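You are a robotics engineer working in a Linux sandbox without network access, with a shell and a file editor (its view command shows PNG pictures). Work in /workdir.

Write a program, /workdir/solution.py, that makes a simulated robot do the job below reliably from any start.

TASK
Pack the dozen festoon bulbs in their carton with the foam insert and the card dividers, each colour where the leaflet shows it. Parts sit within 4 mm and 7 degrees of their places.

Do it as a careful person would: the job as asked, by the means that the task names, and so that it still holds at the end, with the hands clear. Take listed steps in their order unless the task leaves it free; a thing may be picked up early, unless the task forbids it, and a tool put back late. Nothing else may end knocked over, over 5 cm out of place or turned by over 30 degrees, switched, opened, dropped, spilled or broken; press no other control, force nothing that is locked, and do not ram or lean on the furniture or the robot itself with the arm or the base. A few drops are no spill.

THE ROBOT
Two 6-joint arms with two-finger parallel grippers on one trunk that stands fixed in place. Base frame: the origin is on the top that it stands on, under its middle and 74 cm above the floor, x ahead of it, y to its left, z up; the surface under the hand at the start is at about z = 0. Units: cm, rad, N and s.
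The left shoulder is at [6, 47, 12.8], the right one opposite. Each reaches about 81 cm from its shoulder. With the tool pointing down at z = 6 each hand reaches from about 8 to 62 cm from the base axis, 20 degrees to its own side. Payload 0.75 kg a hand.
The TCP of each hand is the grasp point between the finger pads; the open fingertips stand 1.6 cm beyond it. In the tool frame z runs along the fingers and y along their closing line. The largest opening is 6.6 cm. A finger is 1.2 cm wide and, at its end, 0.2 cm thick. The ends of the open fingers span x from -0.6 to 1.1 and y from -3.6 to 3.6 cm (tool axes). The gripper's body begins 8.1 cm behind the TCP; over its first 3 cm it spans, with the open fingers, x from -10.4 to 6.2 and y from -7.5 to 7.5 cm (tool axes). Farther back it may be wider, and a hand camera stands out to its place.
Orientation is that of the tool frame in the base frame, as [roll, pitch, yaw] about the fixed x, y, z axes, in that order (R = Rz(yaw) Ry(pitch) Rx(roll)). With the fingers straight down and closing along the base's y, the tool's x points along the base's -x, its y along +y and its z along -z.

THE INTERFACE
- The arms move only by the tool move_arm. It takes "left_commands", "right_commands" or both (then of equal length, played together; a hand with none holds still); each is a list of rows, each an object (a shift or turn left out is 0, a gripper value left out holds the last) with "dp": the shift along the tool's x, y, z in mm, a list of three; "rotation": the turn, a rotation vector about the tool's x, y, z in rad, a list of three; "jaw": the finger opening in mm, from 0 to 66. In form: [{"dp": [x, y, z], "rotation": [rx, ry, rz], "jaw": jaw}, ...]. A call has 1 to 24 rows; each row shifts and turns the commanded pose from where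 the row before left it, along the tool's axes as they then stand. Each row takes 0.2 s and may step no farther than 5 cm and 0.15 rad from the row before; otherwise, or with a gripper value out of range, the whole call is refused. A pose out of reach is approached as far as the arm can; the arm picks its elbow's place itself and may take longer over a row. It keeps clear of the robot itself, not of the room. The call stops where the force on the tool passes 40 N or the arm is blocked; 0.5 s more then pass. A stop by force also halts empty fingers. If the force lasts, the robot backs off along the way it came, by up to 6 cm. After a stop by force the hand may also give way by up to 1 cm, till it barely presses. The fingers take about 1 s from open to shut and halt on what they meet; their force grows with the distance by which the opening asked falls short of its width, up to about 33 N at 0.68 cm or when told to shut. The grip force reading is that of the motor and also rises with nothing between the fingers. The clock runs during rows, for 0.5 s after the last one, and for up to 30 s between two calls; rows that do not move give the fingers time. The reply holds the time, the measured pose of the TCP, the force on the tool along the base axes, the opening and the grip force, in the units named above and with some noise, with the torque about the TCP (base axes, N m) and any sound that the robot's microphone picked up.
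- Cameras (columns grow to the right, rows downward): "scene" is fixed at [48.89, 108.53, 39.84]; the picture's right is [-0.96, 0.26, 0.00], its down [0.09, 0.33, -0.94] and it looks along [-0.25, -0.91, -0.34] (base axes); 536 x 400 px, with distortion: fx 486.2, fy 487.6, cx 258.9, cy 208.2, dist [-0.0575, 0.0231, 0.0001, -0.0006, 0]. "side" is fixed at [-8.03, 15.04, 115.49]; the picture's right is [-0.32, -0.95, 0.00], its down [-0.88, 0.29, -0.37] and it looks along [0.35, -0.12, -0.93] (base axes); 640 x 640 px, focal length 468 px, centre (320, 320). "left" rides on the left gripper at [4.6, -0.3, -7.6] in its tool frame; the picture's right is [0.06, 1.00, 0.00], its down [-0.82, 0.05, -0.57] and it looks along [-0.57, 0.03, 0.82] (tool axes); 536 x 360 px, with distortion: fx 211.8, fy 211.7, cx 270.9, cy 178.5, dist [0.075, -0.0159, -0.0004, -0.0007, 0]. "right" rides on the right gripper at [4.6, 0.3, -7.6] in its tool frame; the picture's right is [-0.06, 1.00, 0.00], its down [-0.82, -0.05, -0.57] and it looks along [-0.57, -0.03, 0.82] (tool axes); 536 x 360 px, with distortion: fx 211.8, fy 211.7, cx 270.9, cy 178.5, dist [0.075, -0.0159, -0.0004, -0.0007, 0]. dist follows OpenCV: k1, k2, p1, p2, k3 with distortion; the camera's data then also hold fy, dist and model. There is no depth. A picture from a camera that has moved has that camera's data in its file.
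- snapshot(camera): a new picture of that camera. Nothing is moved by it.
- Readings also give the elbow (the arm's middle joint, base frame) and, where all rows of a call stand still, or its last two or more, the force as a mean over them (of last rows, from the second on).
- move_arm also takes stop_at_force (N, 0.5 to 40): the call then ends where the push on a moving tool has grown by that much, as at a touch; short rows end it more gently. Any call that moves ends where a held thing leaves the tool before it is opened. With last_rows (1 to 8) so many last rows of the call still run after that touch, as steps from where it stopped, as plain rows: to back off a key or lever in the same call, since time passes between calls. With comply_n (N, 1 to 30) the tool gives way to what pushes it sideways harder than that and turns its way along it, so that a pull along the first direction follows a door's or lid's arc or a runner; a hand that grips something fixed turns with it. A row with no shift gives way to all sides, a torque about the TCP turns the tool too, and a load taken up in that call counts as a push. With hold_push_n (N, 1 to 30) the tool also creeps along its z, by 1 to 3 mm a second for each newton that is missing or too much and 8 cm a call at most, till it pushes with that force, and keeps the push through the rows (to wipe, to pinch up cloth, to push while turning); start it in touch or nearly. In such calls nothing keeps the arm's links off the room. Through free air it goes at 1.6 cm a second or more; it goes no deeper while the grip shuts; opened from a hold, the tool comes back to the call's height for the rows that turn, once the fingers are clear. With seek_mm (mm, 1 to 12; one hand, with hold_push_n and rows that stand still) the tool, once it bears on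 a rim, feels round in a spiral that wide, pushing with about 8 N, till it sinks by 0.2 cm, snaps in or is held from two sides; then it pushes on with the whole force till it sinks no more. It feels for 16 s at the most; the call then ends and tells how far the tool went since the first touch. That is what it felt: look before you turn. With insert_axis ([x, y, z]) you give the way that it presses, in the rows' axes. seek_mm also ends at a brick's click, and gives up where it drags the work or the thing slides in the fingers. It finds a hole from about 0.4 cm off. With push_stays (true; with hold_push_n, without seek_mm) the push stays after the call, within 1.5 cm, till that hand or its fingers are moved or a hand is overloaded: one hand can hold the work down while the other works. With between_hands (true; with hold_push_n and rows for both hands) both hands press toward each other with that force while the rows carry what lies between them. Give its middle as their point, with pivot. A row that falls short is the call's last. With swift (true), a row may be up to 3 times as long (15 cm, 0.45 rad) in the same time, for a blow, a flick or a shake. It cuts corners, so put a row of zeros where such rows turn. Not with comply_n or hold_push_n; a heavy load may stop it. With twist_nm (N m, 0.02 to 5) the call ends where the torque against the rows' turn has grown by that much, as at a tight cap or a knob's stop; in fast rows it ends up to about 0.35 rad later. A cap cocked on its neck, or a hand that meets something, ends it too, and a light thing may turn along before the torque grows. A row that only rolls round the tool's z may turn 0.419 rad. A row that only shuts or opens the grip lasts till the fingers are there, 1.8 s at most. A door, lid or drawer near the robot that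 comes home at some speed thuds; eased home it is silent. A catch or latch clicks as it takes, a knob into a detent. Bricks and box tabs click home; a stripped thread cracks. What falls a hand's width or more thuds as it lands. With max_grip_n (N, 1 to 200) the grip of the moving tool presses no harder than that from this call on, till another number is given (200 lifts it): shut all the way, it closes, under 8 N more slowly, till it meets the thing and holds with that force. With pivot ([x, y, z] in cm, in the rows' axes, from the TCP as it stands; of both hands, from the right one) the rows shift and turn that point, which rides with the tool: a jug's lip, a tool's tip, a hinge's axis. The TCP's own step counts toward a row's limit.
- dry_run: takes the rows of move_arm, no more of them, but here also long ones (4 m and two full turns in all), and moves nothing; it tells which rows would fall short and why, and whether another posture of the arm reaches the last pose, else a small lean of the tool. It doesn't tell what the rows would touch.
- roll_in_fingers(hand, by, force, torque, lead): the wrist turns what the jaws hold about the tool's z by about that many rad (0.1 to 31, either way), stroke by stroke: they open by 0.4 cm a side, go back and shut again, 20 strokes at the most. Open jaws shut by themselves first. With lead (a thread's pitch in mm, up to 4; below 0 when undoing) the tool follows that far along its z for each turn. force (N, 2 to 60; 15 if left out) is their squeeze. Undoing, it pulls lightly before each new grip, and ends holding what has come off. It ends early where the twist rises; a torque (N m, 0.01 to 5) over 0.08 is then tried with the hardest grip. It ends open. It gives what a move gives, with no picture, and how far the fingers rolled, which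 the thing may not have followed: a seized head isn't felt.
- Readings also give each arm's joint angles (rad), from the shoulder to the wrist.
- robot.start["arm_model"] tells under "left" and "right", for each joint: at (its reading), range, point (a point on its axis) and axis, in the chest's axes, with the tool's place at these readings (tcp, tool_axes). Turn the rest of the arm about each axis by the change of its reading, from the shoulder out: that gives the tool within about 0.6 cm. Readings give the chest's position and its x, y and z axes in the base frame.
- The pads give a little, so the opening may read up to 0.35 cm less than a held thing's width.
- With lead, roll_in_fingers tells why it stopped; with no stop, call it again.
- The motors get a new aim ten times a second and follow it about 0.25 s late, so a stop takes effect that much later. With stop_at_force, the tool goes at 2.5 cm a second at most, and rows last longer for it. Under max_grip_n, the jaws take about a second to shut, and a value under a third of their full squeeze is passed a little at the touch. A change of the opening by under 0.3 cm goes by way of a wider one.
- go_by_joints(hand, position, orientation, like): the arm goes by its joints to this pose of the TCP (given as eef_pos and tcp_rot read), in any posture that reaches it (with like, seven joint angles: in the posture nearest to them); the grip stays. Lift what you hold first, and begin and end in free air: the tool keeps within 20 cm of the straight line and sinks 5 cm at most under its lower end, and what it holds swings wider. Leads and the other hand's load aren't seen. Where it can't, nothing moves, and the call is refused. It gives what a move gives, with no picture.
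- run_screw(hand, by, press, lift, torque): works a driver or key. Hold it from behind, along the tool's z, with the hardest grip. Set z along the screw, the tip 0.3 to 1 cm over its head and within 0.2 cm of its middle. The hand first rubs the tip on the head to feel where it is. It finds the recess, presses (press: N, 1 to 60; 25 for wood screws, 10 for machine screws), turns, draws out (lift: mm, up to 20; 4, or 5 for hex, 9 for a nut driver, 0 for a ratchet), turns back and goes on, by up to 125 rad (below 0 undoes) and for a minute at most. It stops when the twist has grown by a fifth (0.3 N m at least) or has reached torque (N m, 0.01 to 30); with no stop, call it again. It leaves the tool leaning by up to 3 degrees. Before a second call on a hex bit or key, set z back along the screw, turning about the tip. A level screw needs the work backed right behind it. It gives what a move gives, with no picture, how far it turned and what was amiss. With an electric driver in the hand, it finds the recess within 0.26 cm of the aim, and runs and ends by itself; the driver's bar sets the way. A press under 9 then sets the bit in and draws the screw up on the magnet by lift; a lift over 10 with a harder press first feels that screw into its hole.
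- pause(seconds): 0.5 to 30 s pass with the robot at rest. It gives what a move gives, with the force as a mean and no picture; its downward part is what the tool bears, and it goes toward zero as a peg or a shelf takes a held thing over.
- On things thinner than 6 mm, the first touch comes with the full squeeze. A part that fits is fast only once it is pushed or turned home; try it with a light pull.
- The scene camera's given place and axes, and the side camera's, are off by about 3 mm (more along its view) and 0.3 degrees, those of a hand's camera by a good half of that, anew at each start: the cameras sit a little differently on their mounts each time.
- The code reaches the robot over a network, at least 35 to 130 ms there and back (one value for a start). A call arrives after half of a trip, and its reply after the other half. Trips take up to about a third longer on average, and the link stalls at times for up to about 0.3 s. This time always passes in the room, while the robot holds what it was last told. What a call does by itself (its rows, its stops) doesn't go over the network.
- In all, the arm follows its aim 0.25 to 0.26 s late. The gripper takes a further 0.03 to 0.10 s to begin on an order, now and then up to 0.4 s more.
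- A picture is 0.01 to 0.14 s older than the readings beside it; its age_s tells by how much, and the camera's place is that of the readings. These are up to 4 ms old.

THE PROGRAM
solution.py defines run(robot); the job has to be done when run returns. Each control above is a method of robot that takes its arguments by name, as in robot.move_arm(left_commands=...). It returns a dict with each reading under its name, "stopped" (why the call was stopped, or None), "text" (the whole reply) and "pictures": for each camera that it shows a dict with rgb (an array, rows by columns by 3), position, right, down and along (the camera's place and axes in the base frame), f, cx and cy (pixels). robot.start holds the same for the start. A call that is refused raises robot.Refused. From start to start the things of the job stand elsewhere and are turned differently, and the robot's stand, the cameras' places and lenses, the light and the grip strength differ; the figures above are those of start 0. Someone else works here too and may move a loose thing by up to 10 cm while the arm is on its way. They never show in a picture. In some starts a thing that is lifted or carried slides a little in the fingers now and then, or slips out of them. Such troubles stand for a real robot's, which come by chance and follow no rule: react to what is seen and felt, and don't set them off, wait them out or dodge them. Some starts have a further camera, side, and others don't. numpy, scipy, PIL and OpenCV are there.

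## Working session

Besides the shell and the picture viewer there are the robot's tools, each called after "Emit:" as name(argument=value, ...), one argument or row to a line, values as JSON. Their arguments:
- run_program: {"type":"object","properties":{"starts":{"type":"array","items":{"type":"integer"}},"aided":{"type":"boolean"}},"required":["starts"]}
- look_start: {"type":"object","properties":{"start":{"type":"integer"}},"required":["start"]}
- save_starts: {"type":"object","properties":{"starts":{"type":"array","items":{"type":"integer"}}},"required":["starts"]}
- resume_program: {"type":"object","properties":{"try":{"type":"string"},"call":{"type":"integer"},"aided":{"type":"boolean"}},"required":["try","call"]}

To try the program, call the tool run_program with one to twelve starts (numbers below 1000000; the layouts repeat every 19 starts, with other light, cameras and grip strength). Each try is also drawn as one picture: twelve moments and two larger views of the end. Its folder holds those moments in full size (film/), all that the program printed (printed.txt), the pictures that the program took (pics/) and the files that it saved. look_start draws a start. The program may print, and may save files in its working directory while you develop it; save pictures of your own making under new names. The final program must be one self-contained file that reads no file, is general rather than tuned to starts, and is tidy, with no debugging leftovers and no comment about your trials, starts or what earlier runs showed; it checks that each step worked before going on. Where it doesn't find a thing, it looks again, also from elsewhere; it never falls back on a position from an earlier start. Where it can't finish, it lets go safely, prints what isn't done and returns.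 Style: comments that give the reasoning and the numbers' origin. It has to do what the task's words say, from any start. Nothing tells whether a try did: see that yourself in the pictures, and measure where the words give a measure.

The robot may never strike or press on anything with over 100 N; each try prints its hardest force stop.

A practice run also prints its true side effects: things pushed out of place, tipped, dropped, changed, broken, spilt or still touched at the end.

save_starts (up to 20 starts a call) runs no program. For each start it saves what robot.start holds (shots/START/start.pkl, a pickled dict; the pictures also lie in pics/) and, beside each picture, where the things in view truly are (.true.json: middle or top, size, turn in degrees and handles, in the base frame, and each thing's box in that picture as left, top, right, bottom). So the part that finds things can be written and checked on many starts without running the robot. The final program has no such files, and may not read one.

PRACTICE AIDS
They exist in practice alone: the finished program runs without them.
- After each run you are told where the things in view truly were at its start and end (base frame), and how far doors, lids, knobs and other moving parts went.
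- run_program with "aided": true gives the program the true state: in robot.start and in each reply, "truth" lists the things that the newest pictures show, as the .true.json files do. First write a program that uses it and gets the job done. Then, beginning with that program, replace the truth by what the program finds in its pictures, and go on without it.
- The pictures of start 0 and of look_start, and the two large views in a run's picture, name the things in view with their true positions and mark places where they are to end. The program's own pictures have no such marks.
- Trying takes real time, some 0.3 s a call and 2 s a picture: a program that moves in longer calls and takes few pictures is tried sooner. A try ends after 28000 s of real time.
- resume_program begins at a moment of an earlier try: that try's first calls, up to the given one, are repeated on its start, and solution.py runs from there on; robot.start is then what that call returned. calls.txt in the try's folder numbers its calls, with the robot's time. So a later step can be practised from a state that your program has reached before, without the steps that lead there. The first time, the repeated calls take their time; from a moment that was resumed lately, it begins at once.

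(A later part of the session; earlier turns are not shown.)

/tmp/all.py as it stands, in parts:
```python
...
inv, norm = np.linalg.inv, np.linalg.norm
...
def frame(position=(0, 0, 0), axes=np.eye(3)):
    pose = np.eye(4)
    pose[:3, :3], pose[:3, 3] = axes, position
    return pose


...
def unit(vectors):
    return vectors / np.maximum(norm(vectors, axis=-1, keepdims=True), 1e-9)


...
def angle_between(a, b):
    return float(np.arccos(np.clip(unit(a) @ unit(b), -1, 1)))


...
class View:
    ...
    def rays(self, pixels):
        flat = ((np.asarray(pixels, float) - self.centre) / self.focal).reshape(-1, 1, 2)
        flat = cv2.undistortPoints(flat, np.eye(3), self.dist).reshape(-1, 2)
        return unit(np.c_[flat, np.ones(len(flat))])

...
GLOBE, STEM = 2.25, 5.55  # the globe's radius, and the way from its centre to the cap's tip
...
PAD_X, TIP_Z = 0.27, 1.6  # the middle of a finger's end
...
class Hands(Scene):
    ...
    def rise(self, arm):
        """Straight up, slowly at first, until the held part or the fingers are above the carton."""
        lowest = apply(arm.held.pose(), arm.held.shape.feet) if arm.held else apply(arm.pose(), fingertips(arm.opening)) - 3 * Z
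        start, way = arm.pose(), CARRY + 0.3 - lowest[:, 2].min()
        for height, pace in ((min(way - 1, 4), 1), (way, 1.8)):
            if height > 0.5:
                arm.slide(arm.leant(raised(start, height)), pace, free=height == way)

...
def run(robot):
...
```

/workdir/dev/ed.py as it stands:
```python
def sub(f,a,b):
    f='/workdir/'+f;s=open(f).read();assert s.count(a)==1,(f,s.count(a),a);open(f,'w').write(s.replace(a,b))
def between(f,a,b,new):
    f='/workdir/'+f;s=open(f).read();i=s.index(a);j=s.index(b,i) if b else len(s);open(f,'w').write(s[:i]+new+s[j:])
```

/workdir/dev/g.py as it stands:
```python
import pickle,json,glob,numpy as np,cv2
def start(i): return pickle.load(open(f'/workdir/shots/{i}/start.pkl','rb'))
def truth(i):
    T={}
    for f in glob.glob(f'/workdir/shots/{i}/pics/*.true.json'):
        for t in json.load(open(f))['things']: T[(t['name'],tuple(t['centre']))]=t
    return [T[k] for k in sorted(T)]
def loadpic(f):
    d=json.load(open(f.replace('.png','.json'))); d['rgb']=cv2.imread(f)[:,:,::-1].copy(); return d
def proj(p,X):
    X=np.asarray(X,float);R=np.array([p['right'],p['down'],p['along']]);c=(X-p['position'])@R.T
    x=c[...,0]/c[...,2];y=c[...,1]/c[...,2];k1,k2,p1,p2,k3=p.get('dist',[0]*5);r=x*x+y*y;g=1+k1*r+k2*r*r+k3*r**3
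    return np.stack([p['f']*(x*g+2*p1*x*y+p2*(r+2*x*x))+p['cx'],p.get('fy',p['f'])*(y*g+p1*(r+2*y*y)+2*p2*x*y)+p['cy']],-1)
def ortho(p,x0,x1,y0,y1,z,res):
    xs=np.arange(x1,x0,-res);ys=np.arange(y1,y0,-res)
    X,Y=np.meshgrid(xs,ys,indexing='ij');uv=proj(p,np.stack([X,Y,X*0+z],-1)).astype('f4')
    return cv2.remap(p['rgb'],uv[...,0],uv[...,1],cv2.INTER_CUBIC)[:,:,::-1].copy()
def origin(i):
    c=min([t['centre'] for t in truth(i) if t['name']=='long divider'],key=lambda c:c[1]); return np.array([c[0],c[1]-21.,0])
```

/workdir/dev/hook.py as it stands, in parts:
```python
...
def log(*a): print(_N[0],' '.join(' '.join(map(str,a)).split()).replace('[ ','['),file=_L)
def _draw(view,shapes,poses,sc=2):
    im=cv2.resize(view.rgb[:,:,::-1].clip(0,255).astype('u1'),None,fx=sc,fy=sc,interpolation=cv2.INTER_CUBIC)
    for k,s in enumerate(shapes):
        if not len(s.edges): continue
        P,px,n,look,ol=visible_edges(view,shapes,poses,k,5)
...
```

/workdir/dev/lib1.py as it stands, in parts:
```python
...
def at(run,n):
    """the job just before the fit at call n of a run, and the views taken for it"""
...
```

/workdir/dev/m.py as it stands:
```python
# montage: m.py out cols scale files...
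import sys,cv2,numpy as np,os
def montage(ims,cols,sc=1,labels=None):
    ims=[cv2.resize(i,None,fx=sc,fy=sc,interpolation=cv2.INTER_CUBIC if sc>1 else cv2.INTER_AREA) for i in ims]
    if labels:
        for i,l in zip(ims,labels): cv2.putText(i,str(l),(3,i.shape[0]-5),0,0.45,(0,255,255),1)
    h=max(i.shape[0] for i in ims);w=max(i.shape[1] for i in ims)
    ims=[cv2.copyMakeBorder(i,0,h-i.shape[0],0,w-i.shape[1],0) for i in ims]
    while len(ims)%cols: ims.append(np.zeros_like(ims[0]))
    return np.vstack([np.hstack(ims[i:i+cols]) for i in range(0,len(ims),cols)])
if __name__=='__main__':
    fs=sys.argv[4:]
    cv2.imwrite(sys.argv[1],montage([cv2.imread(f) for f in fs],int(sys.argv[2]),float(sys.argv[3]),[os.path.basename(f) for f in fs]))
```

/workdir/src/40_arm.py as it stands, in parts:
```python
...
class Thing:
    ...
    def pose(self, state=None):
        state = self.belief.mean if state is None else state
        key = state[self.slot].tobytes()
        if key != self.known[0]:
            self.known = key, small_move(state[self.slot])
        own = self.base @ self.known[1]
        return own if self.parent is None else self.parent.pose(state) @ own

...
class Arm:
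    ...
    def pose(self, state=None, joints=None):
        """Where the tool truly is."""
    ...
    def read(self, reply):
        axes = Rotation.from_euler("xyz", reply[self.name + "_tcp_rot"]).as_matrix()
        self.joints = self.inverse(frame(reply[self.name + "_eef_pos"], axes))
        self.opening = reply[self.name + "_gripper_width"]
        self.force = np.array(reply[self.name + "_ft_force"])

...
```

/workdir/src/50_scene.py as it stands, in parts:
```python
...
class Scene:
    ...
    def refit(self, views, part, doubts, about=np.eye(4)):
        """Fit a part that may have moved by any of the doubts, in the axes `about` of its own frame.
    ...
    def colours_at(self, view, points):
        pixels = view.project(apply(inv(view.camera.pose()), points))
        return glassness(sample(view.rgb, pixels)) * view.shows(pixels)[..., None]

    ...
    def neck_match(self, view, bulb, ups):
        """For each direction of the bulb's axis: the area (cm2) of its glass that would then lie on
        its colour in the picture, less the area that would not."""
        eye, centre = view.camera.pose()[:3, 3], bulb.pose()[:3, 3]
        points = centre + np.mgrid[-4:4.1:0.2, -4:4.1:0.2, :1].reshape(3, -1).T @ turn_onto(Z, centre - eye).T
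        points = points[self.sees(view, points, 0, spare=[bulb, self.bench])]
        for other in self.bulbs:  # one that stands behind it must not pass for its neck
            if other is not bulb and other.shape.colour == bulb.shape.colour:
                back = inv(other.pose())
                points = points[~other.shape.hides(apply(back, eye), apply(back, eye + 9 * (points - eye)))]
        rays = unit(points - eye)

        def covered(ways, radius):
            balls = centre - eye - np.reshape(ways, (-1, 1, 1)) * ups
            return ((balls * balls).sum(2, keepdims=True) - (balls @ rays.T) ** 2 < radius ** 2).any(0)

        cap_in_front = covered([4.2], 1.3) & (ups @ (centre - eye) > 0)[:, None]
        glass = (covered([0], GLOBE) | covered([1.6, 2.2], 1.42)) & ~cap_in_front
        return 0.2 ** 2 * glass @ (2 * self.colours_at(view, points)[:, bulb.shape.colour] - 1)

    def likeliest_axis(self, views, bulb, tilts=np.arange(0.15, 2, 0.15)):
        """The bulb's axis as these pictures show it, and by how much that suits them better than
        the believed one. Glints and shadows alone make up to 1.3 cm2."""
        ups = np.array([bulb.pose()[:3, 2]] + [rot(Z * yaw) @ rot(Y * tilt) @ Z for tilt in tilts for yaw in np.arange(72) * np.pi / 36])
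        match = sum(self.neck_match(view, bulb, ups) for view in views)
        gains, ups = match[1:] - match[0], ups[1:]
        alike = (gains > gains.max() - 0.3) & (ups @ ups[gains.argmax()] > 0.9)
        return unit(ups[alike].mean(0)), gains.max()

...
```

```bash
cd /workdir && cat src/25_globes.py dev/build.sh dev/ed.py dev/lib1.py dev/hook.py dev/state.py dev/tr.sh; cat dev/cmp.py dev/end.py dev/moves.py
```

```text
def find_globes(view):
    """Round patches of the bulbs' colours: the colour, the ray to the middle and the angle to the rim."""
    glass, rng, found = glassness(view.rgb), np.random.default_rng(0), []
    turn = np.arange(60) * 2.4  # a sunflower's seeds sample a disc evenly
    disc = np.sqrt(np.arange(60) / 70)[:, None] * np.c_[np.cos(turn), np.sin(turn)]
    for colour in range(len(COLOURS)):
        # Blur carries a hue out over a dark ground: the rim is where the colour has half its strength.
        strength = np.ptp(view.rgb, axis=2) * (glass[..., colour] > 0.5)
        mask = np.uint8(strength > 0.45 * cv2.dilate(strength, np.ones((5, 5))))
        mask = cv2.morphologyEx(mask, cv2.MORPH_OPEN, np.ones((3, 3), np.uint8))
        outlines = cv2.findContours(mask, cv2.RETR_EXTERNAL, cv2.CHAIN_APPROX_NONE)[0]
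        cv2.drawContours(mask, outlines, -1, 1, cv2.FILLED)  # over the white glints
        for outline in outlines:
            rays = view.rays(outline[:, 0])[view.shows(outline[:, 0])]
            while len(rays) > 25:
                # The rays that graze a ball form a cone, which any three of them define.
                a, b, c = rays[rng.integers(len(rays), size=(3, 400))]
                axes = unit(np.cross(b - a, c - a))
                axes *= np.sign((axes * a).sum(1))[:, None]
                angles = np.arccos((axes * a).sum(1).clip(0.7, 0.9995))
                off = np.arccos((axes @ rays.T).clip(-1, 1)) - angles[:, None]
                on_rim = abs(off) < 0.003 + 0.006 * angles[:, None]
                first = unit(np.cross(axes, a))
                across = np.stack([first, np.cross(axes, first)], 1)
                inside = view.project(axes[:, None] + np.tan(angles)[:, None, None] * (disc @ across))
                filled = sample(mask, inside).mean(1)
                best = np.argmax(on_rim.sum(1) * filled * (filled > 0.55))
                around = across[best] @ rays[on_rim[best]].T
                if filled[best] <= 0.55 or len(set(np.arctan2(*around) // (np.pi / 12))) < 11:  # of 24 sectors
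                    break
                axis = np.linalg.lstsq(rays[on_rim[best]], np.ones(on_rim[best].sum()), rcond=None)[0]
                found.append((colour, unit(axis), np.arccos(min(1 / norm(axis), 0.9999)) + 0.0015))  # to the pixels' rim
                rays = rays[off[best] > 0.012]
    return found
#!/bin/bash
cd /workdir; cat src/*.py > solution.py; [ "$1" = final ] || cat dev/state.py dev/hook.py >> solution.py; python3 -m py_compile solution.py && wc -l solution.py
def sub(f,a,b):
    f='/workdir/'+f;s=open(f).read();assert s.count(a)==1,(f,s.count(a),a);open(f,'w').write(s.replace(a,b))
def between(f,a,b,new):
    f='/workdir/'+f;s=open(f).read();i=s.index(a);j=s.index(b,i) if b else len(s);open(f,'w').write(s[:i]+new+s[j:])
import sys,time;sys.path.insert(0,'/workdir/dev')
from g import *
from m import montage
import glob as _g
open('/tmp/all.py','w').write(_s:=''.join(open(f).read() for f in sorted(_g.glob('/workdir/src/*.py'))));exec(compile(_s,'/tmp/all.py','exec'))
np.set_printoptions(precision=3,suppress=True,linewidth=170)
def draw(view,shapes,poses,sc=2):
    im=cv2.resize(view.rgb[:,:,::-1].clip(0,255).astype('u1'),None,fx=sc,fy=sc,interpolation=cv2.INTER_CUBIC)
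    for k,s in enumerate(shapes):
        if not len(s.edges): continue
        P,px,n,look,ol=visible_edges(view,shapes,poses,k,5)
        if not len(P): continue
        w,su=edge_candidates(view,px,n,look,ol,6);m=(su*np.exp(-.5*(w/.7)**2)).max(1)
        for p,a in zip(px,m): cv2.circle(im,tuple((((p+.5)*sc-.5)*16).astype(int).tolist()),14,(0,255,0) if a>.12 else (255,0,255),-1,cv2.LINE_AA,4)
    cv2.drawContours(im,[(c*sc).astype('i4') for c in cv2.findContours(view.free,1,1)[0]],-1,(255,128,0),1)
    return im
IMS=[]
_align=align
def align(sights,poses_at,mean,cov):
    r=_align(sights,poses_at,mean,cov)
    if DRAW:
        for (v,shp),p in zip(sights,poses_at(r[0])): IMS.append(draw(v,shp,p,DRAW))
    return r
DRAW=0
class Fake:
    class Refused(Exception): pass
    def __init__(s,i): s.start=start(i)
def sh(d): return ' '.join(f'{t.name[:2]}{v:.2f}' for t,v in d.items())
exec(open('/workdir/dev/state.py').read())
def at(run,n):
    """the job just before the fit at call n of a run, and the views taken for it"""
    d=glob.glob(f'/workdir/runs/{run}')[0];R=Fake(0);R.start=pickle.load(open(d+'/start.pkl','rb'));J=Job(R);load_state(J,open(f'{d}/st{n}.z','rb').read());V=[]
    rec=pickle.load(open(d+'/rec.pkl','rb'));fs=sorted((f for f in glob.glob(d+'/pics/*.png') if '/000_' not in f),key=lambda f:int(f.split('/')[-1].split('_')[0]))
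    pics=dict(zip([k+1 for k,r in enumerate(rec) if r[0]=='snapshot'],fs))
    while n in pics:
        name=pics[n].split('_')[-1][:-4];V.insert(0,J.picture(name,{'pictures':{name:loadpic(pics[n])}}));n-=1
    return J,V


# ===== DEV HOOK (not in the final program) =====
import time as _time, traceback as _tb, pickle as _pk, os as _os
np.set_printoptions(precision=2,suppress=True,linewidth=200)
_L=open('log.txt','w',buffering=1);_N=[0];_LAST={};_T0=_time.time()
def log(*a): print(_N[0],' '.join(' '.join(map(str,a)).split()).replace('[ ','['),file=_L)
def _draw(view,shapes,poses,sc=2):
    im=cv2.resize(view.rgb[:,:,::-1].clip(0,255).astype('u1'),None,fx=sc,fy=sc,interpolation=cv2.INTER_CUBIC)
    for k,s in enumerate(shapes):
        if not len(s.edges): continue
        P,px,n,look,ol=visible_edges(view,shapes,poses,k,5)
        if not len(P): continue
        w,su=edge_candidates(view,px,n,look,ol,6);m=(su*np.exp(-.5*(w/.7)**2)).max(1)
        for p,a in zip(px,m): cv2.circle(im,tuple((((p+.5)*sc-.5)*16).astype(int).tolist()),20,(0,255,0) if a>.12 else (255,0,255),-1,cv2.LINE_AA,4)
    return im
_align=align
def align(sights,poses_at,mean,cov):
    r=_align(sights,poses_at,mean,cov);_LAST.setdefault('a',(sights,poses_at(r[0])));return r
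def _six(T):
    s=six_of(T);s[3:]=Rotation.from_matrix(T[:3,:3]).as_euler('xyz',degrees=True);return s
_fit=Scene.fit
def _s6(T): return ' '.join('%.2f'%x for x in _six(T)[:3])+' / '+' '.join('%.1f'%x for x in _six(T)[3:])
def _f(self,views,things,*a,**k):
    _LAST.pop('a',None);rel=lambda t:inv(self.bench.pose())@t.pose()
    watch=[m.held for m in self.arms if m.held]or[x for x in [views[0].camera.parent] if x]+[t for t in things if hasattr(t.shape,'colour')][:1];b=[rel(x) for x in watch]
    if _LAST.get('n')!=_N[0]: _LAST['n']=_N[0];open(f'st{_N[0]}.z','wb').write(dump_state(self))
    r=_fit(self,views,things,*a,**k)
    log('FIT','+'.join(v.camera.name[:2] for v in views),' '.join(f'{t.name[:2]}{100*r[t]:.0f}' for t in self.things if t in r),*[f'| {x.name[:5]} {_s6(rel(x))} d{rel(x)[:3,3]-p[:3,3]} {np.degrees(norm(six_of(inv(p)@rel(x))[3:])):.1f}' for x,p in zip(watch,b)])
    if 'a' in _LAST:
        for (v,shp),p in zip(*_LAST['a']): cv2.imwrite(f'o{_N[0]:04d}_{v.camera.name}.jpg',_draw(v,shp,p),[1,85])
    return r
Scene.fit=_f
def _trace(cls,name):
    f=getattr(cls,name)
    def g(self,*a,**k):
        log('>',name,*[x.name if hasattr(x,'name') else x for x in a if hasattr(x,'name') or isinstance(x,(int,float,str))],'t=%.0f'%(_time.time()-_T0))
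        try:
            r=f(self,*a,**k)
            if name=='sink' and not r: log('BLOCKED')
            if name=='check_seat': log('SEAT',a[0].name,_s6(inv(self.site.pose())@a[0].pose()))
            return r
        except Trouble as e: log('TROUBLE in',name,e);raise
    setattr(cls,name,g)
for _n in [n for n in [*vars(Job),*vars(Hands)] if n[0]!='_' and n not in('strain','slot','proud','aim','workable','check_hold','bulb_grips','permitted','in_cell','turned_for_table','turned_for_cell','steps','persist','track') and callable(getattr(Job,n))]+['travel']: _trace(Job,_n)
_track=Job.track
def _t(self,arm,*a,**k):
    p=arm.held;b=inv(arm.pose())@p.pose();r=_track(self,arm,*a,**k);d=inv(arm.pose())@p.pose()@inv(b)
    log('TRACK' if norm(d[:3,3])<.25 and norm(six_of(d)[3:])<.04 else 'SLID',p.name,'%.2f'%r,_s6(d),'proud %.2f'%self.proud(p));return r
Job.track=_t
_steer=Arm.steer
def _s(self,pose,points,*a,**k):
    n=_N[0];r=_steer(self,pose,np.array(points),*a,**k);m=self.miss(pose,points);log('steer',_N[0]-n,'miss',m.mean(0),'max %.2f'%norm(m,axis=1).max(),'F',self.force);return r
Arm.steer=_s
_follow=Arm.follow
def _fo(self,path,*a,**k):
    _follow(self,path,*a,**k);log('  mv',self.name,len(path),'dq',(path[-1]-self.joints)*1e3,'dp',self.forward(path[-1])[0][:3,3]-self.forward(self.joints)[0][:3,3],'F',self.force,'w',self.opening)
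Arm.follow=_fo
class _Robot:
    def __init__(s,r): s.r=r;s.start=r.start;s.Refused=r.Refused;s.rec=[]
    def __getattr__(s,n):
        def f(**k):
            r=getattr(s.r,n)(**k);_N[0]+=1;s.rec.append((n,k,{a:b for a,b in r.items() if a!='pictures'}))
            ex=[l for l in r['text'].split('\n') if not l.startswith(('left','right','chest','clock','hardest','stops so'))] if n!='snapshot' else []
            if ex or r.get('stopped'): log('!!',r.get('stopped'),ex)
            if n=='move_arm' and any('jaw' in x for h in('left','right') for x in k.get(h+'_commands',[])): log('jaw',[(r[h+'_gripper_width'],r[h+'_gripper_force']) for h in('left','right') if h+'_commands' in k])
            return r
        return f
_init=Scene.__init__
def _i(self,robot): _LAST['job']=self;_init(self,robot)
Scene.__init__=_i
_run=run
def run(robot):
    R=_Robot(robot);_pk.dump(dict(robot.start),open('start.pkl','wb'))
    try: _run(R)
    except Exception: print(_tb.format_exc()[-900:]);log(_tb.format_exc())
    j=_LAST['job']
    for t in j.things: log('END',t.name,_six(inv(j.bench.pose())@t.pose()))
    log('bench',_six(j.bench.pose()));_pk.dump(R.rec,open('rec.pkl','wb'));print('calls',_N[0],'real %.0f s'%(_time.time()-_T0))


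import pickle as _pk, zlib as _zl
def _fixed_things(J): return [J.left,J.right,J.left.camera,J.right.camera,J.left.fingers,J.right.fingers,J.feet,J.bench,J.carton,J.tray,J.rack,*J.cards,J.leaflet,J.foam,J.site,*[J.cameras[n] for n in J.fixed]]
def dump_state(J):
    A=_fixed_things(J)+J.bulbs;ix=lambda t:None if t is None else A.index(t);k=np.flatnonzero(np.diag(J.belief.cov))
    return _zl.compress(_pk.dumps(dict(mean=J.belief.mean,k=k,cov=J.belief.cov[np.ix_(k,k)],things=[ix(t) for t in J.things],
      arms=[(a.joints,a.aim,a.bias,a.opening,ix(a.held)) for a in J.arms],all=[(ix(t.parent),t.base,t.slot,getattr(t.shape,'colour',None)) for t in A[2:]])))
def load_state(J,z):
    d=_pk.loads(_zl.decompress(z));A=_fixed_things(J)
    for p,b,s,c in d['all'][len(A)-2:]: A.append(Thing(J.belief,COLOURS[c]+' bulb',BulbShape(c)));A[-1].seen_from=25
    for t,(p,b,s,c) in zip(A[2:],d['all']): t.parent,t.base,t.slot=None if p is None else A[p],b,s
    for a,(q,aim,bias,w,h) in zip(J.arms,d['arms']): a.joints,a.aim,a.bias,a.opening,a.held=q,aim,bias,w,None if h is None else A[h]
    J.things=[A[k] for k in d['things']];J.belief.mean=d['mean'];J.belief.cov=np.zeros((len(d['mean']),)*2);J.belief.cov[np.ix_(d['k'],d['k'])]=d['cov']
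#!/bin/bash
# summary of troubles in runs with this prefix
for d in /workdir/runs/$1*; do echo "== $(basename $d) $(tail -1 $d/printed.txt)"; grep -E "TROUBLE in (pack|recover|find|tidy)|!!|BLOCKED|Traceback$2" $d/log.txt | cut -c1-130 | head -${3:-14}; done
import pickle,re,sys,glob,numpy as np
from scipy.spatial.transform import Rotation as R
for d in sorted(glob.glob(f'/workdir/runs/{sys.argv[1]}*')):
    r=pickle.load(open(d+'/rec.pkl','rb'));L=open(d+'/log.txt').read().split('\n');print('==',d[-11:])
    b=np.array([l for l in L if re.match(r'\d+ bench',l)][0].split('[')[1].strip(']').split(),float);B=R.from_euler('xyz',b[3:],degrees=True)
    out=''
    for i,l in enumerate(L):
        if re.match(r'\d+ > take (left|right) \w+ bulb',l): out+='\n'+l.split()[0]+' '+l.split()[4][0]+':'
        m=re.match(r'(\d+) (TRACK|SLID) (\w+) bulb ([\d.]+)',l)
        if not m: continue
        n=int(m[1]);c=m[3];F=[x for x in L[i-2:i] if x.startswith(f'{n} FIT')]
        F=[x for x in F if f'{c[:2]}{round(100*float(m[4]))} ' in x] or F
        p=np.array(F[0].split('|')[1].split(' d[')[0].replace('/','').split()[-6:],float);ax=(B*R.from_euler('xyz',p[3:],degrees=True)).apply([0,0,1]);cen=B.apply(p[:3])+b[:3]-1.65*ax
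        T=[t for k in (1,2) for t in r[n-k][2].get('truth',[]) if c in t['name'] and r[n-k][0]=='snapshot'];t=min(T,key=lambda t:np.linalg.norm(t['centre']-cen)) if T else None
        if t is None or np.linalg.norm(t['centre']-cen)>3: out+=f' | {n} {np.degrees(np.arccos(min(ax[2],1))):.0f}/?';continue
        out+=f" | {n} {np.degrees(np.arccos(min(ax[2],1))):.0f}/{t['tilt']} "+','.join('%.0f'%(10*x) for x in cen-t['centre'])
    print(out)
import pickle,re,sys,glob,numpy as np
for d in sorted(glob.glob(f'/workdir/runs/{sys.argv[1]}*')):
    try: r=pickle.load(open(d+'/rec.pkl','rb'))
    except: continue
    S={};F=None;C={}
    for n,(k,a,x) in enumerate(r):
        if k!='snapshot': continue
        for t in x.get('truth',[]):
            if 'foam' in t['name']: F=t
        for t in x.get('truth',[]):
            if F is None: break
            o=np.array(t['centre'])-F['centre']
            if 'bulb' in t['name'] and abs(o[0])<9 and abs(o[1])<12 and t['centre'][2]<4.8:
                c=(round(o[0]/6.1),round(o[1]/6.1+.5)-.5);S[c]=(t['name'][0],t['tilt'],np.round(10*(o[:2]-np.array(c)*6.1)).astype(int).tolist())
            if 'divider' in t['name'] and abs(o[0])<9 and abs(o[1])<12 and t['centre'][2]<5.8:
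                c=(round(o[0]/3.05),round(o[1]/3.05));C[c]=(t['name'][0],t['tilt'],np.round(10*(o[:2]-np.array(c)*3.05)).astype(int).tolist()+[t['centre'][2]])
    print(d[-11:],*[f'{a}{b}{c}'.replace(' ','') for k,(a,b,c) in [*sorted(C.items()),*sorted(S.items(),reverse=True)]])
# changes in the true places of things between the calls of an aided run
import pickle,sys,glob,numpy as np
for d in sorted(glob.glob(f'/workdir/runs/{sys.argv[1]}*')):
    r=pickle.load(open(d+'/rec.pkl','rb'));s=pickle.load(open(d+'/start.pkl','rb'));K=[(t['name'],np.array(t['centre'])) for t in s['truth']];print('==',d[-11:]);clock=0;q=None
    for n,(c,k,a) in enumerate(r,1):
        clock=a.get('clock',clock);q=a.get('right_joint angles',q)
        for t in a.get('truth',[]):
            if not any(nm==t['name'] and np.linalg.norm(p-t['centre'])<.5 for nm,p in K):
                K.append((t['name'],np.array(t['centre'])));print(n,c,k.get('camera'),'t=%.1f'%clock,t['name'],t['centre'],t.get('tilt'),q)
```

```bash
cd /workdir; ls runs | tail -15
```

```text
018_start15
018_start16
018_start17
019_start28
019_start29
019_start30
019_start31
019_start33
019_start34
019_start35
019_start36
019_start40
019_start43
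019_start46
019_start51
```

```bash
cd /workdir
cat > /tmp/e.py <<'E'
exec(open('/workdir/dev/ed.py').read())
between('src/50_scene.py','        rays = unit(points - eye)\n\n        def covered','    def likeliest_axis','''        rays = unit(points - eye)
        balls = centre - eye - np.reshape([1.6, 2.2], (2, 1, 1)) * ups
        neck = ((balls * balls).sum(2, keepdims=True) - (balls @ rays.T) ** 2 < 1.42 ** 2).any(0)
        neck &= norm(np.cross(centre - eye, rays), axis=1) > GLOBE
        return 0.2 ** 2 * neck @ (2 * self.colours_at(view, points)[:, bulb.shape.colour] - 1)

''')
sub('src/50_scene.py','''the area (cm2) of its glass that would then lie on
        its colour in the picture, less the area that would not.''','''the area (cm2) of its neck that would then show beside
        the globe where the picture has its colour, less the area where it has not.''')
E
python3 /tmp/e.py
cat > /tmp/t.py <<'E'
exec(open('/workdir/dev/lib1.py').read())
import re
for d in sorted(glob.glob('/workdir/runs/019*')):
    L=open(d+'/log.txt').read().split('\n');out=[]
    for l in L:
        m=re.match(r'(\d+) (TRACK|SLID) (\w+) bulb ([\d.]+) .* proud ([-\d.]+)',l)
        if not m or float(m[5])<2.6: continue
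        try: J,V=at(d.split('/')[-1],int(m[1]))
        except Exception as e: continue
        a=next(a for a in J.arms if a.held);p=a.held
        pads = inv(p.pose()) @ a.pose() @ frame([PAD_X, 0, 0.6])
        s=J.refit(V,p,np.array([[0.02, 0.01, 0.02, 0.003, 0.004, 0.003], [0.4, 0.02, 0.6, 0.02, 0.1, 0.02]]),pads)
        up,g=J.likeliest_axis(V,p)
        out.append(f'{m[1]}{m[3][0]} h{float(m[5]):.0f} s{s:.2f} g{g:.1f}/{np.degrees(angle_between(up,p.pose()[:3,2])):.0f}')
        if len(out)>=8: break
    print(d[-7:],' | '.join(out),flush=True)
E
OMP_NUM_THREADS=1 timeout 560 python3 /tmp/t.py
```

```text
start28 357r h10 s0.78 g0.4/9 | 361r h3 s0.65 g0.7/8 | 392y h10 s0.69 g0.7/8 | 395y h3 s0.73 g0.2/7 | 428g h10 s0.64 g1.0/9 | 431g h3 s0.68 g0.6/9 | 460b h10 s0.69 g0.1/7 | 463b h3 s0.81 g0.7/13
start29 352r h10 s0.84 g0.4/8 | 355r h3 s0.66 g0.5/8 | 384y h10 s0.60 g-0.2/1 | 387y h3 s0.60 g-0.2/0 | 423g h10 s0.76 g0.1/8 | 426g h3 s0.72 g0.6/8 | 455b h10 s0.78 g0.0/7 | 458b h3 s0.90 g0.7/24
start30 
start31 324r h10 s0.85 g0.2/8 | 327r h3 s0.62 g0.9/9 | 361y h11 s0.79 g0.5/5 | 364y h4 s0.74 g-0.1/7 | 398g h10 s0.66 g0.4/7 | 401g h3 s0.67 g0.5/8 | 429b h10 s0.81 g0.2/7 | 432b h3 s0.85 g0.7/31
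start33 363r h10 s0.76 g1.4/9 | 366r h3 s0.66 g0.7/9 | 402y h10 s0.62 g0.5/7 | 406y h3 s0.64 g0.1/7 | 438g h10 s0.69 g0.1/8 | 442g h3 s0.71 g0.6/8 | 476b h10 s0.73 g0.2/8 | 480b h3 s0.73 g0.5/9
start34 398r h11 s0.76 g-0.0/5 | 402r h3 s0.63 g0.5/8 | 436y h10 s0.56 g0.8/8 | 439y h10 s0.66 g0.6/7 | 442y h3 s0.60 g0.5/8 | 477g h11 s0.67 g0.3/8 | 481g h10 s0.55 g0.7/47 | 485g h3 s0.58 g1.1/70
start35 365r h10 s0.85 g0.7/8 | 370r h3 s0.69 g0.9/9 | 398y h10 s0.66 g1.0/8 | 401y h4 s0.72 g0.1/7 | 437g h11 s0.67 g0.5/7 | 440g h3 s0.70 g0.7/9 | 470b h10 s0.74 g-0.0/7 | 473b h3 s0.82 g0.6/26
start36 
start40 308r h10 s0.78 g-0.0/8 | 312r h4 s0.60 g0.8/8 | 346y h11 s0.73 g-0.4/3 | 349y h3 s0.76 g-0.3/7 | 383g h11 s0.79 g0.5/12 | 387g h3 s0.75 g0.2/9 | 415b h11 s0.85 g0.3/17 | 418b h3 s0.67 g1.0/23
start43 380r h10 s0.81 g0.2/8 | 384r h3 s0.64 g0.9/8 | 411y h10 s0.59 g0.4/4 | 414y h10 s0.72 g0.1/6 | 417y h4 s0.74 g0.0/7 | 455g h10 s0.73 g0.1/5 | 458g h3 s0.70 g0.4/8 | 489b h10 s0.71 g-0.0/6
start46 402r h10 s0.70 g0.1/6 | 406r h11 s0.69 g0.4/7
start51 361r h11 s0.83 g-0.0/10 | 366r h3 s0.60 g0.6/9 | 400y h10 s0.76 g-0.0/7 | 403y h3 s0.72 g0.1/7 | 434g h10 s0.65 g0.4/7 | 437g h3 s0.72 g0.5/8 | 465b h10 s0.80 g0.1/9 | 468b h3 s0.77 g0.4/9
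```

```bash
cd /workdir && grep -h "SLID.*bulb" runs/019*/log.txt | cut -c1-100; for s in 29 34; do echo == $s; grep -E "TROUBLE|> (take|set_down|survey|pack_bulb|let_go|check_bulb)|!!" runs/019_start$s/log.txt | awk '$1>330' | cut -c1-110 | grep -v "Rows 1\|dry" | tail -60; done
```

```text
500 SLID green bulb 0.42 0.27 -0.44 0.51 / -77.8 56.0 36.3 proud 10.81
728 SLID blue bulb 0.44 0.33 0.42 -0.01 / 67.1 -18.3 -34.9 proud 7.15
791 SLID blue bulb 0.64 0.10 0.01 -0.19 / 2.3 -1.1 -0.8 proud 10.54
794 SLID blue bulb 0.43 0.29 0.54 0.19 / 72.9 -9.3 -33.5 proud 7.56
803 SLID blue bulb 0.54 0.01 0.01 -0.12 / -1.1 3.8 -2.0 proud 1.60
840 SLID blue bulb 0.64 0.11 -0.04 0.02 / -0.6 3.8 1.4 proud 1.39
870 SLID blue bulb 0.37 0.50 0.59 0.29 / 71.6 -19.7 -40.8 proud 7.80
881 SLID blue bulb 0.69 -0.04 -0.53 0.58 / -63.2 44.0 3.0 proud 5.64
474 SLID green bulb 0.36 0.30 -0.55 0.76 / -97.1 45.9 17.7 proud 10.43
513 SLID green bulb 0.52 0.27 -0.50 0.90 / -111.0 31.9 9.7 proud 10.74
436 SLID yellow bulb 0.57 0.14 0.01 -0.37 / 1.4 -2.5 -0.4 proud 10.25
477 SLID green bulb 0.67 0.14 0.00 -0.67 / 0.6 -3.6 -0.3 proud 10.97
485 SLID green bulb 0.58 -0.12 -0.01 0.11 / -0.5 5.0 -0.7 proud 3.41
789 SLID yellow bulb 0.46 0.28 0.62 0.69 / 105.3 12.1 -20.5 proud 10.62
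649 SLID yellow bulb 0.47 0.25 0.62 0.78 / 104.2 14.8 -19.5 proud 10.37
538 SLID red bulb 0.67 0.14 0.02 -0.18 / 0.5 -7.9 0.4 proud 10.68
545 SLID red bulb 0.61 0.03 -0.00 -0.00 / 0.3 -2.4 0.2 proud 3.46
723 SLID yellow bulb 0.67 0.06 0.03 -0.13 / 3.1 -0.2 -0.9 proud 1.60
798 SLID yellow bulb 0.59 0.10 0.03 -0.20 / 3.8 -0.3 -1.1 proud 1.77
953 SLID green bulb 0.43 0.09 0.29 0.51 / 107.5 27.0 -1.2 proud 10.79
411 SLID yellow bulb 0.59 0.11 -0.03 -0.27 / -2.6 -4.1 0.7 proud 10.49
519 SLID green bulb 0.56 0.19 -0.03 -0.11 / -1.0 -5.8 0.1 proud 10.60
597 SLID red bulb 0.69 0.10 0.03 -0.24 / 0.8 0.1 -0.4 proud 10.47
725 SLID red bulb 0.65 0.06 0.00 -0.42 / -0.2 -1.9 0.1 proud 10.79
799 SLID green bulb 0.61 0.00 0.05 -0.41 / -0.6 -3.6 0.1 proud 1.94
406 SLID red bulb 0.42 0.26 -0.54 0.68 / -104.6 23.6 15.8 proud 10.72
361 SLID red bulb 0.82 0.08 0.01 -0.30 / 1.3 -2.0 -0.6 proud 10.96
615 SLID yellow bulb 0.70 0.06 -0.01 -0.01 / -0.4 -4.3 -0.7 proud 3.28
656 SLID yellow bulb 0.52 0.16 0.39 0.57 / 105.3 16.1 -17.6 proud 10.37
== 29
665 > take_bulb t=1443
665 > take right red bulb 5.5 3.2 t=1443
696 > let_go right 4.75 t=1522
700 > check_bulb red bulb t=1531
702 > pack_bulb t=1535
702 > survey t=1535
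702 > take_bulb t=1535
703 !! None ['every row is in reach']
703 > take right blue bulb 5.5 3.2 t=1538
728 TROUBLE in hold the right arm does not reach far enough
728 TROUBLE in pack_bulb the right arm does not reach far enough
731 > pack_bulb t=1637
731 > set_down right t=1638
740 > let_go right 5.5 t=1672
744 > pack_bulb t=1680
744 > survey t=1680
744 > take_bulb t=1680
744 > take right blue bulb 5.5 3.2 t=1681
748 TROUBLE in take the blue bulb is not where it was
748 TROUBLE in take_bulb the blue bulb is not where it was
748 TROUBLE in pack_bulb the blue bulb is not where it was
748 > pack_bulb t=1701
748 > survey t=1701
748 > take_bulb t=1701
748 > take right blue bulb 5.5 3.2 t=1710
762 > set_down right t=1754
770 > let_go right 5.5 t=1793
774 > pack_bulb t=1803
774 > survey t=1803
774 > take_bulb t=1803
774 > take right blue bulb 5.5 3.2 t=1803
794 TROUBLE in hold the right arm does not reach far enough
794 TROUBLE in pack_bulb the right arm does not reach far enough
797 > pack_bulb t=1878
797 > set_down right t=1878
808 > let_go right 5.5 t=1905
813 > pack_bulb t=1910
813 > survey t=1910
813 > take_bulb t=1910
813 > take right blue bulb 5.5 3.2 t=1911
818 TROUBLE in take the blue bulb is not where it was
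818 TROUBLE in take_bulb the blue bulb is not where it was
818 TROUBLE in pack_bulb the blue bulb is not where it was
818 > pack_bulb t=1925
818 > survey t=1925
818 > take_bulb t=1925
818 > take right blue bulb 5.5 3.2 t=1928
835 > set_down right t=1962
844 > let_go right 5.5 t=1984
848 > pack_bulb t=1989
848 > survey t=1989
848 > take_bulb t=1989
848 > take right blue bulb 5.5 3.2 t=1990
870 TROUBLE in hold the right arm does not reach far enough
870 TROUBLE in pack_bulb the right arm does not reach far enough
873 > pack_bulb t=2061
873 > set_down right t=2061
882 TROUBLE in hold the right arm came too close to the robot
882 TROUBLE in set_down the right arm came too close to the robot
882 TROUBLE in pack_bulb the right arm came too close to the robot
== 34
631 > take_bulb t=1535
631 > take right red bulb 5.5 3.2 t=1535
663 > let_go right 4.75 t=1633
667 > check_bulb red bulb t=1664
669 > pack_bulb t=1670
669 > survey t=1670
669 > take_bulb t=1670
669 > take right yellow bulb 5.5 3.2 t=1670
696 > let_go right 4.75 t=1765
700 > check_bulb yellow bulb t=1807
702 > pack_bulb t=1812
702 > survey t=1812
702 > take_bulb t=1812
703 !! None ['every row is in reach']
703 > take right yellow bulb 5.5 3.2 t=1817
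717 > set_down right t=1851
727 > let_go right 5.5 t=1876
732 > pack_bulb t=1882
732 > survey t=1882
732 > take_bulb t=1882
733 > take right yellow bulb 5.5 3.2 t=1886
736 TROUBLE in take there is no room to grip the yellow bulb
736 TROUBLE in take_bulb there is no room to grip the yellow bulb
736 TROUBLE in pack_bulb there is no room to grip the yellow bulb
736 > pack_bulb t=1893
736 > survey t=1893
736 > take_bulb t=1893
737 > take right yellow bulb 5.5 3.2 t=1901
752 > set_down right t=1925
762 > let_go right 5.5 t=1946
766 > pack_bulb t=1952
766 > survey t=1952
766 > take_bulb t=1952
767 > take right yellow bulb 5.5 3.2 t=1956
789 TROUBLE in hold the right arm does not reach far enough
789 TROUBLE in pack_bulb the right arm does not reach far enough
790 > pack_bulb t=2014
790 > set_down right t=2014
790 TROUBLE in set_down there is no place to put down the yellow bulb
790 TROUBLE in pack_bulb there is no place to put down the yellow bulb
791 > pack_bulb t=2023
791 > set_down right t=2023
791 TROUBLE in set_down there is no place to put down the yellow bulb
791 TROUBLE in pack_bulb there is no place to put down the yellow bulb
792 > pack_bulb t=2031
792 > set_down right t=2031
792 TROUBLE in set_down there is no place to put down the yellow bulb
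792 TROUBLE in pack_bulb there is no place to put down the yellow bulb
793 > pack_bulb t=2040
793 > set_down right t=2040
793 TROUBLE in set_down there is no place to put down the yellow bulb
793 TROUBLE in pack_bulb there is no place to put down the yellow bulb
795 > pack_bulb t=2049
795 > set_down right t=2049
795 TROUBLE in set_down there is no place to put down the yellow bulb
795 TROUBLE in pack_bulb there is no place to put down the yellow bulb
796 > pack_bulb t=2056
796 > set_down right t=2056
796 TROUBLE in set_down there is no place to put down the yellow bulb
796 TROUBLE in pack_bulb there is no place to put down the yellow bulb
```

```bash
cd /workdir && cat > /tmp/t.py <<'E'
exec(open('/workdir/dev/lib1.py').read())
for s,n in ((28,500),(29,728),(29,794),(29,870),(31,474),(33,513),(34,789),(35,649),(40,953),(46,406),(51,656)):
    J,V=at(f'019_start{s}',n)
    a=next(a for a in J.arms if a.held);p=a.held
    pads = inv(p.pose()) @ a.pose() @ frame([PAD_X, 0, 0.6])
    sh_=J.refit(V,p,np.array([[0.02, 0.01, 0.02, 0.003, 0.004, 0.003], [0.4, 0.02, 0.6, 0.02, 0.1, 0.02]]),pads)
    up,g=J.likeliest_axis(V,p)
    print(s,n,p.name,f'z{p.pose()[2,3]:.0f} s{sh_:.2f} g{g:.1f}/{np.degrees(angle_between(up,p.pose()[:3,2])):.0f}')
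E
OMP_NUM_THREADS=1 timeout 560 python3 /tmp/t.py; awk '$1>=702 && $1<=737' runs/019_start34/log.txt | grep -v " mv " | cut -c1-170
```

```text
28 500 green bulb z9 s0.54 g0.4/8
29 728 blue bulb z9 s0.49 g1.8/83
29 794 blue bulb z9 s0.55 g1.5/87
29 870 blue bulb z9 s0.42 g1.7/80
31 474 green bulb z9 s0.57 g0.1/10
33 513 green bulb z9 s0.75 g0.2/6
34 789 yellow bulb z9 s0.56 g0.2/90
35 649 yellow bulb z9 s0.66 g0.7/61
40 953 green bulb z9 s0.57 g0.6/20
46 406 red bulb z9 s0.69 g0.4/7
51 656 yellow bulb z9 s0.61 g1.0/70
702 FIT le+ri ca85 tr92 lo34 lo81 sh63 sh28 sh85 ye96 fo27 | left -11.29 17.86 22.22 / 179.5 49.3 121.9 d[-0. 0. -0.] 0.0 | yello 0.02 -9.39 6.15 / -0.1 -0.1 -135.6 d[-0.
702 SEAT yellow bulb 0.04 0.07 0.15 / 0.0 -0.0 -0.0
702 > recover t=1812
702 > rise left t=1812
702 > rise right t=1812
702 > pack_bulb t=1812
702 > survey t=1812
702 > take_bulb t=1812
703 !! None ['every row is in reach']
703 > watch right 1.0 t=1817
703 > take right yellow bulb 5.5 3.2 t=1817
703 > travel right t=1817
705 FIT ri tr98 ye81 | right -12.03 -44.27 11.77 / 178.7 -18.0 178.9 d[-0.05 -0.04 -0.03] 0.1 | yello -14.85 -44.44 2.03 / -0.0 78.8 -8.7 d[-0.03 -0.07 -0.22] 0.8
707 steer 2 miss [0.01 -0.13 0.15] max 0.20 F [4.5 -1.4 -1.1]
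708 jaw [(5.46, 0.1)]
709 FIT ri tr100 ye81 | right -13.26 -44.31 6.25 / -179.9 -16.0 179.8 d[0.02 -0. 0.03] 0.0 | yello -14.82 -44.43 2.13 / -0.0 78.1 -8.9 d[0.03 0.02 0.09] 0.7
712 steer 3 miss [-0.02 -0.02 0.05] max 0.07 F [4.1 -0.8 -3.7]
713 FIT ri ye73 | right -14.39 -44.42 2.58 / 179.7 -15.8 179.5 d[-0. 0. 0.] 0.0 | yello -14.79 -44.43 2.14 / 0.1 80.1 -8.7 d[0.04 0. 0.01] 2.0
713 steer 0 miss [-0.02 -0.02 0.07] max 0.08 F [4.1 -0.8 -3.7]
714 jaw [(4.29, 12.5)]
715 FIT ri ye66 | yello -14.80 -44.39 2.11 / 0.7 80.2 -7.8 d[-0.02 0.04 -0.03] 0.3
715 > rise right t=1846
717 > set_down right t=1851
717 > travel right t=1852
720 > hold right 1.5 0.3 t=1862
722 steer 2 miss [-0.24 -0.05 -0.12] max 0.27 F [2.1 -4.7 0.5]
724 FIT ri+le ca76 tr81 lo78 lo77 sh62 sh48 sh85 ye25 | yello -20.85 -3.33 7.21 / -0.6 -0.5 21.6 d[-0.03 0.08 0.05] 0.1
724 FIT ri+le ca76 tr81 lo78 lo77 sh62 sh48 sh85 ye21 | yello -20.85 -3.33 7.21 / -0.6 -0.5 21.6 d[-0.03 0.08 0.05] 0.1
724 TRACK yellow bulb 0.25 0.00 -0.00 0.00 / 0.0 -0.0 -0.0 proud 1.66
724 > hold right 0.6 0.2 t=1871
725 steer 1 miss [-0.2 -0. 0.04] max 0.20 F [2. -4.7 0.9]
725 > sink right t=1874
727 > let_go right 5.5 t=1876
728 jaw [(5.49, 0.1)]
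728 > rise right t=1877
731 jaw [(6.6, 0.1)]
731 > recover t=1881
731 > rise left t=1881
731 > rise right t=1881
732 > pack_bulb t=1882
732 > survey t=1882
732 > take_bulb t=1882
732 > watch right 1.0 t=1882
732 > travel left t=1882
733 > take right yellow bulb 5.5 3.2 t=1886
733 > travel right t=1886
736 FIT ri ca55 lo64 sh95 ye86 | right -21.85 -6.48 15.70 / -179.6 20.9 -103.9 d[-0.02 0.04 0. ] 0.1 | yello -20.71 -3.16 2.20 / -0.0 79.0 -150.3 d[-0.01 0.08 -0.05] 0.0
736 TROUBLE in take there is no room to grip the yellow bulb
736 TROUBLE in take_bulb there is no room to grip the yellow bulb
736 TROUBLE in pack_bulb there is no room to grip the yellow bulb
736 > recover t=1893
736 > rise left t=1893
736 > rise right t=1893
736 > pack_bulb t=1893
736 > survey t=1893
736 > take_bulb t=1893
736 > watch right 1.0 t=1896
736 > travel left t=1896
737 > take right yellow bulb 5.5 3.2 t=1901
737 > travel right t=1901
```

```bash
cd /workdir && python3 dev/m.py /tmp/a.png 2 0.75 runs/019_start34/o0715_right.jpg runs/019_start34/o0724_right.jpg runs/019_start29/o0728_right.jpg runs/019_start29/o0728_left.jpg && echo ok
```

```text
ok
```

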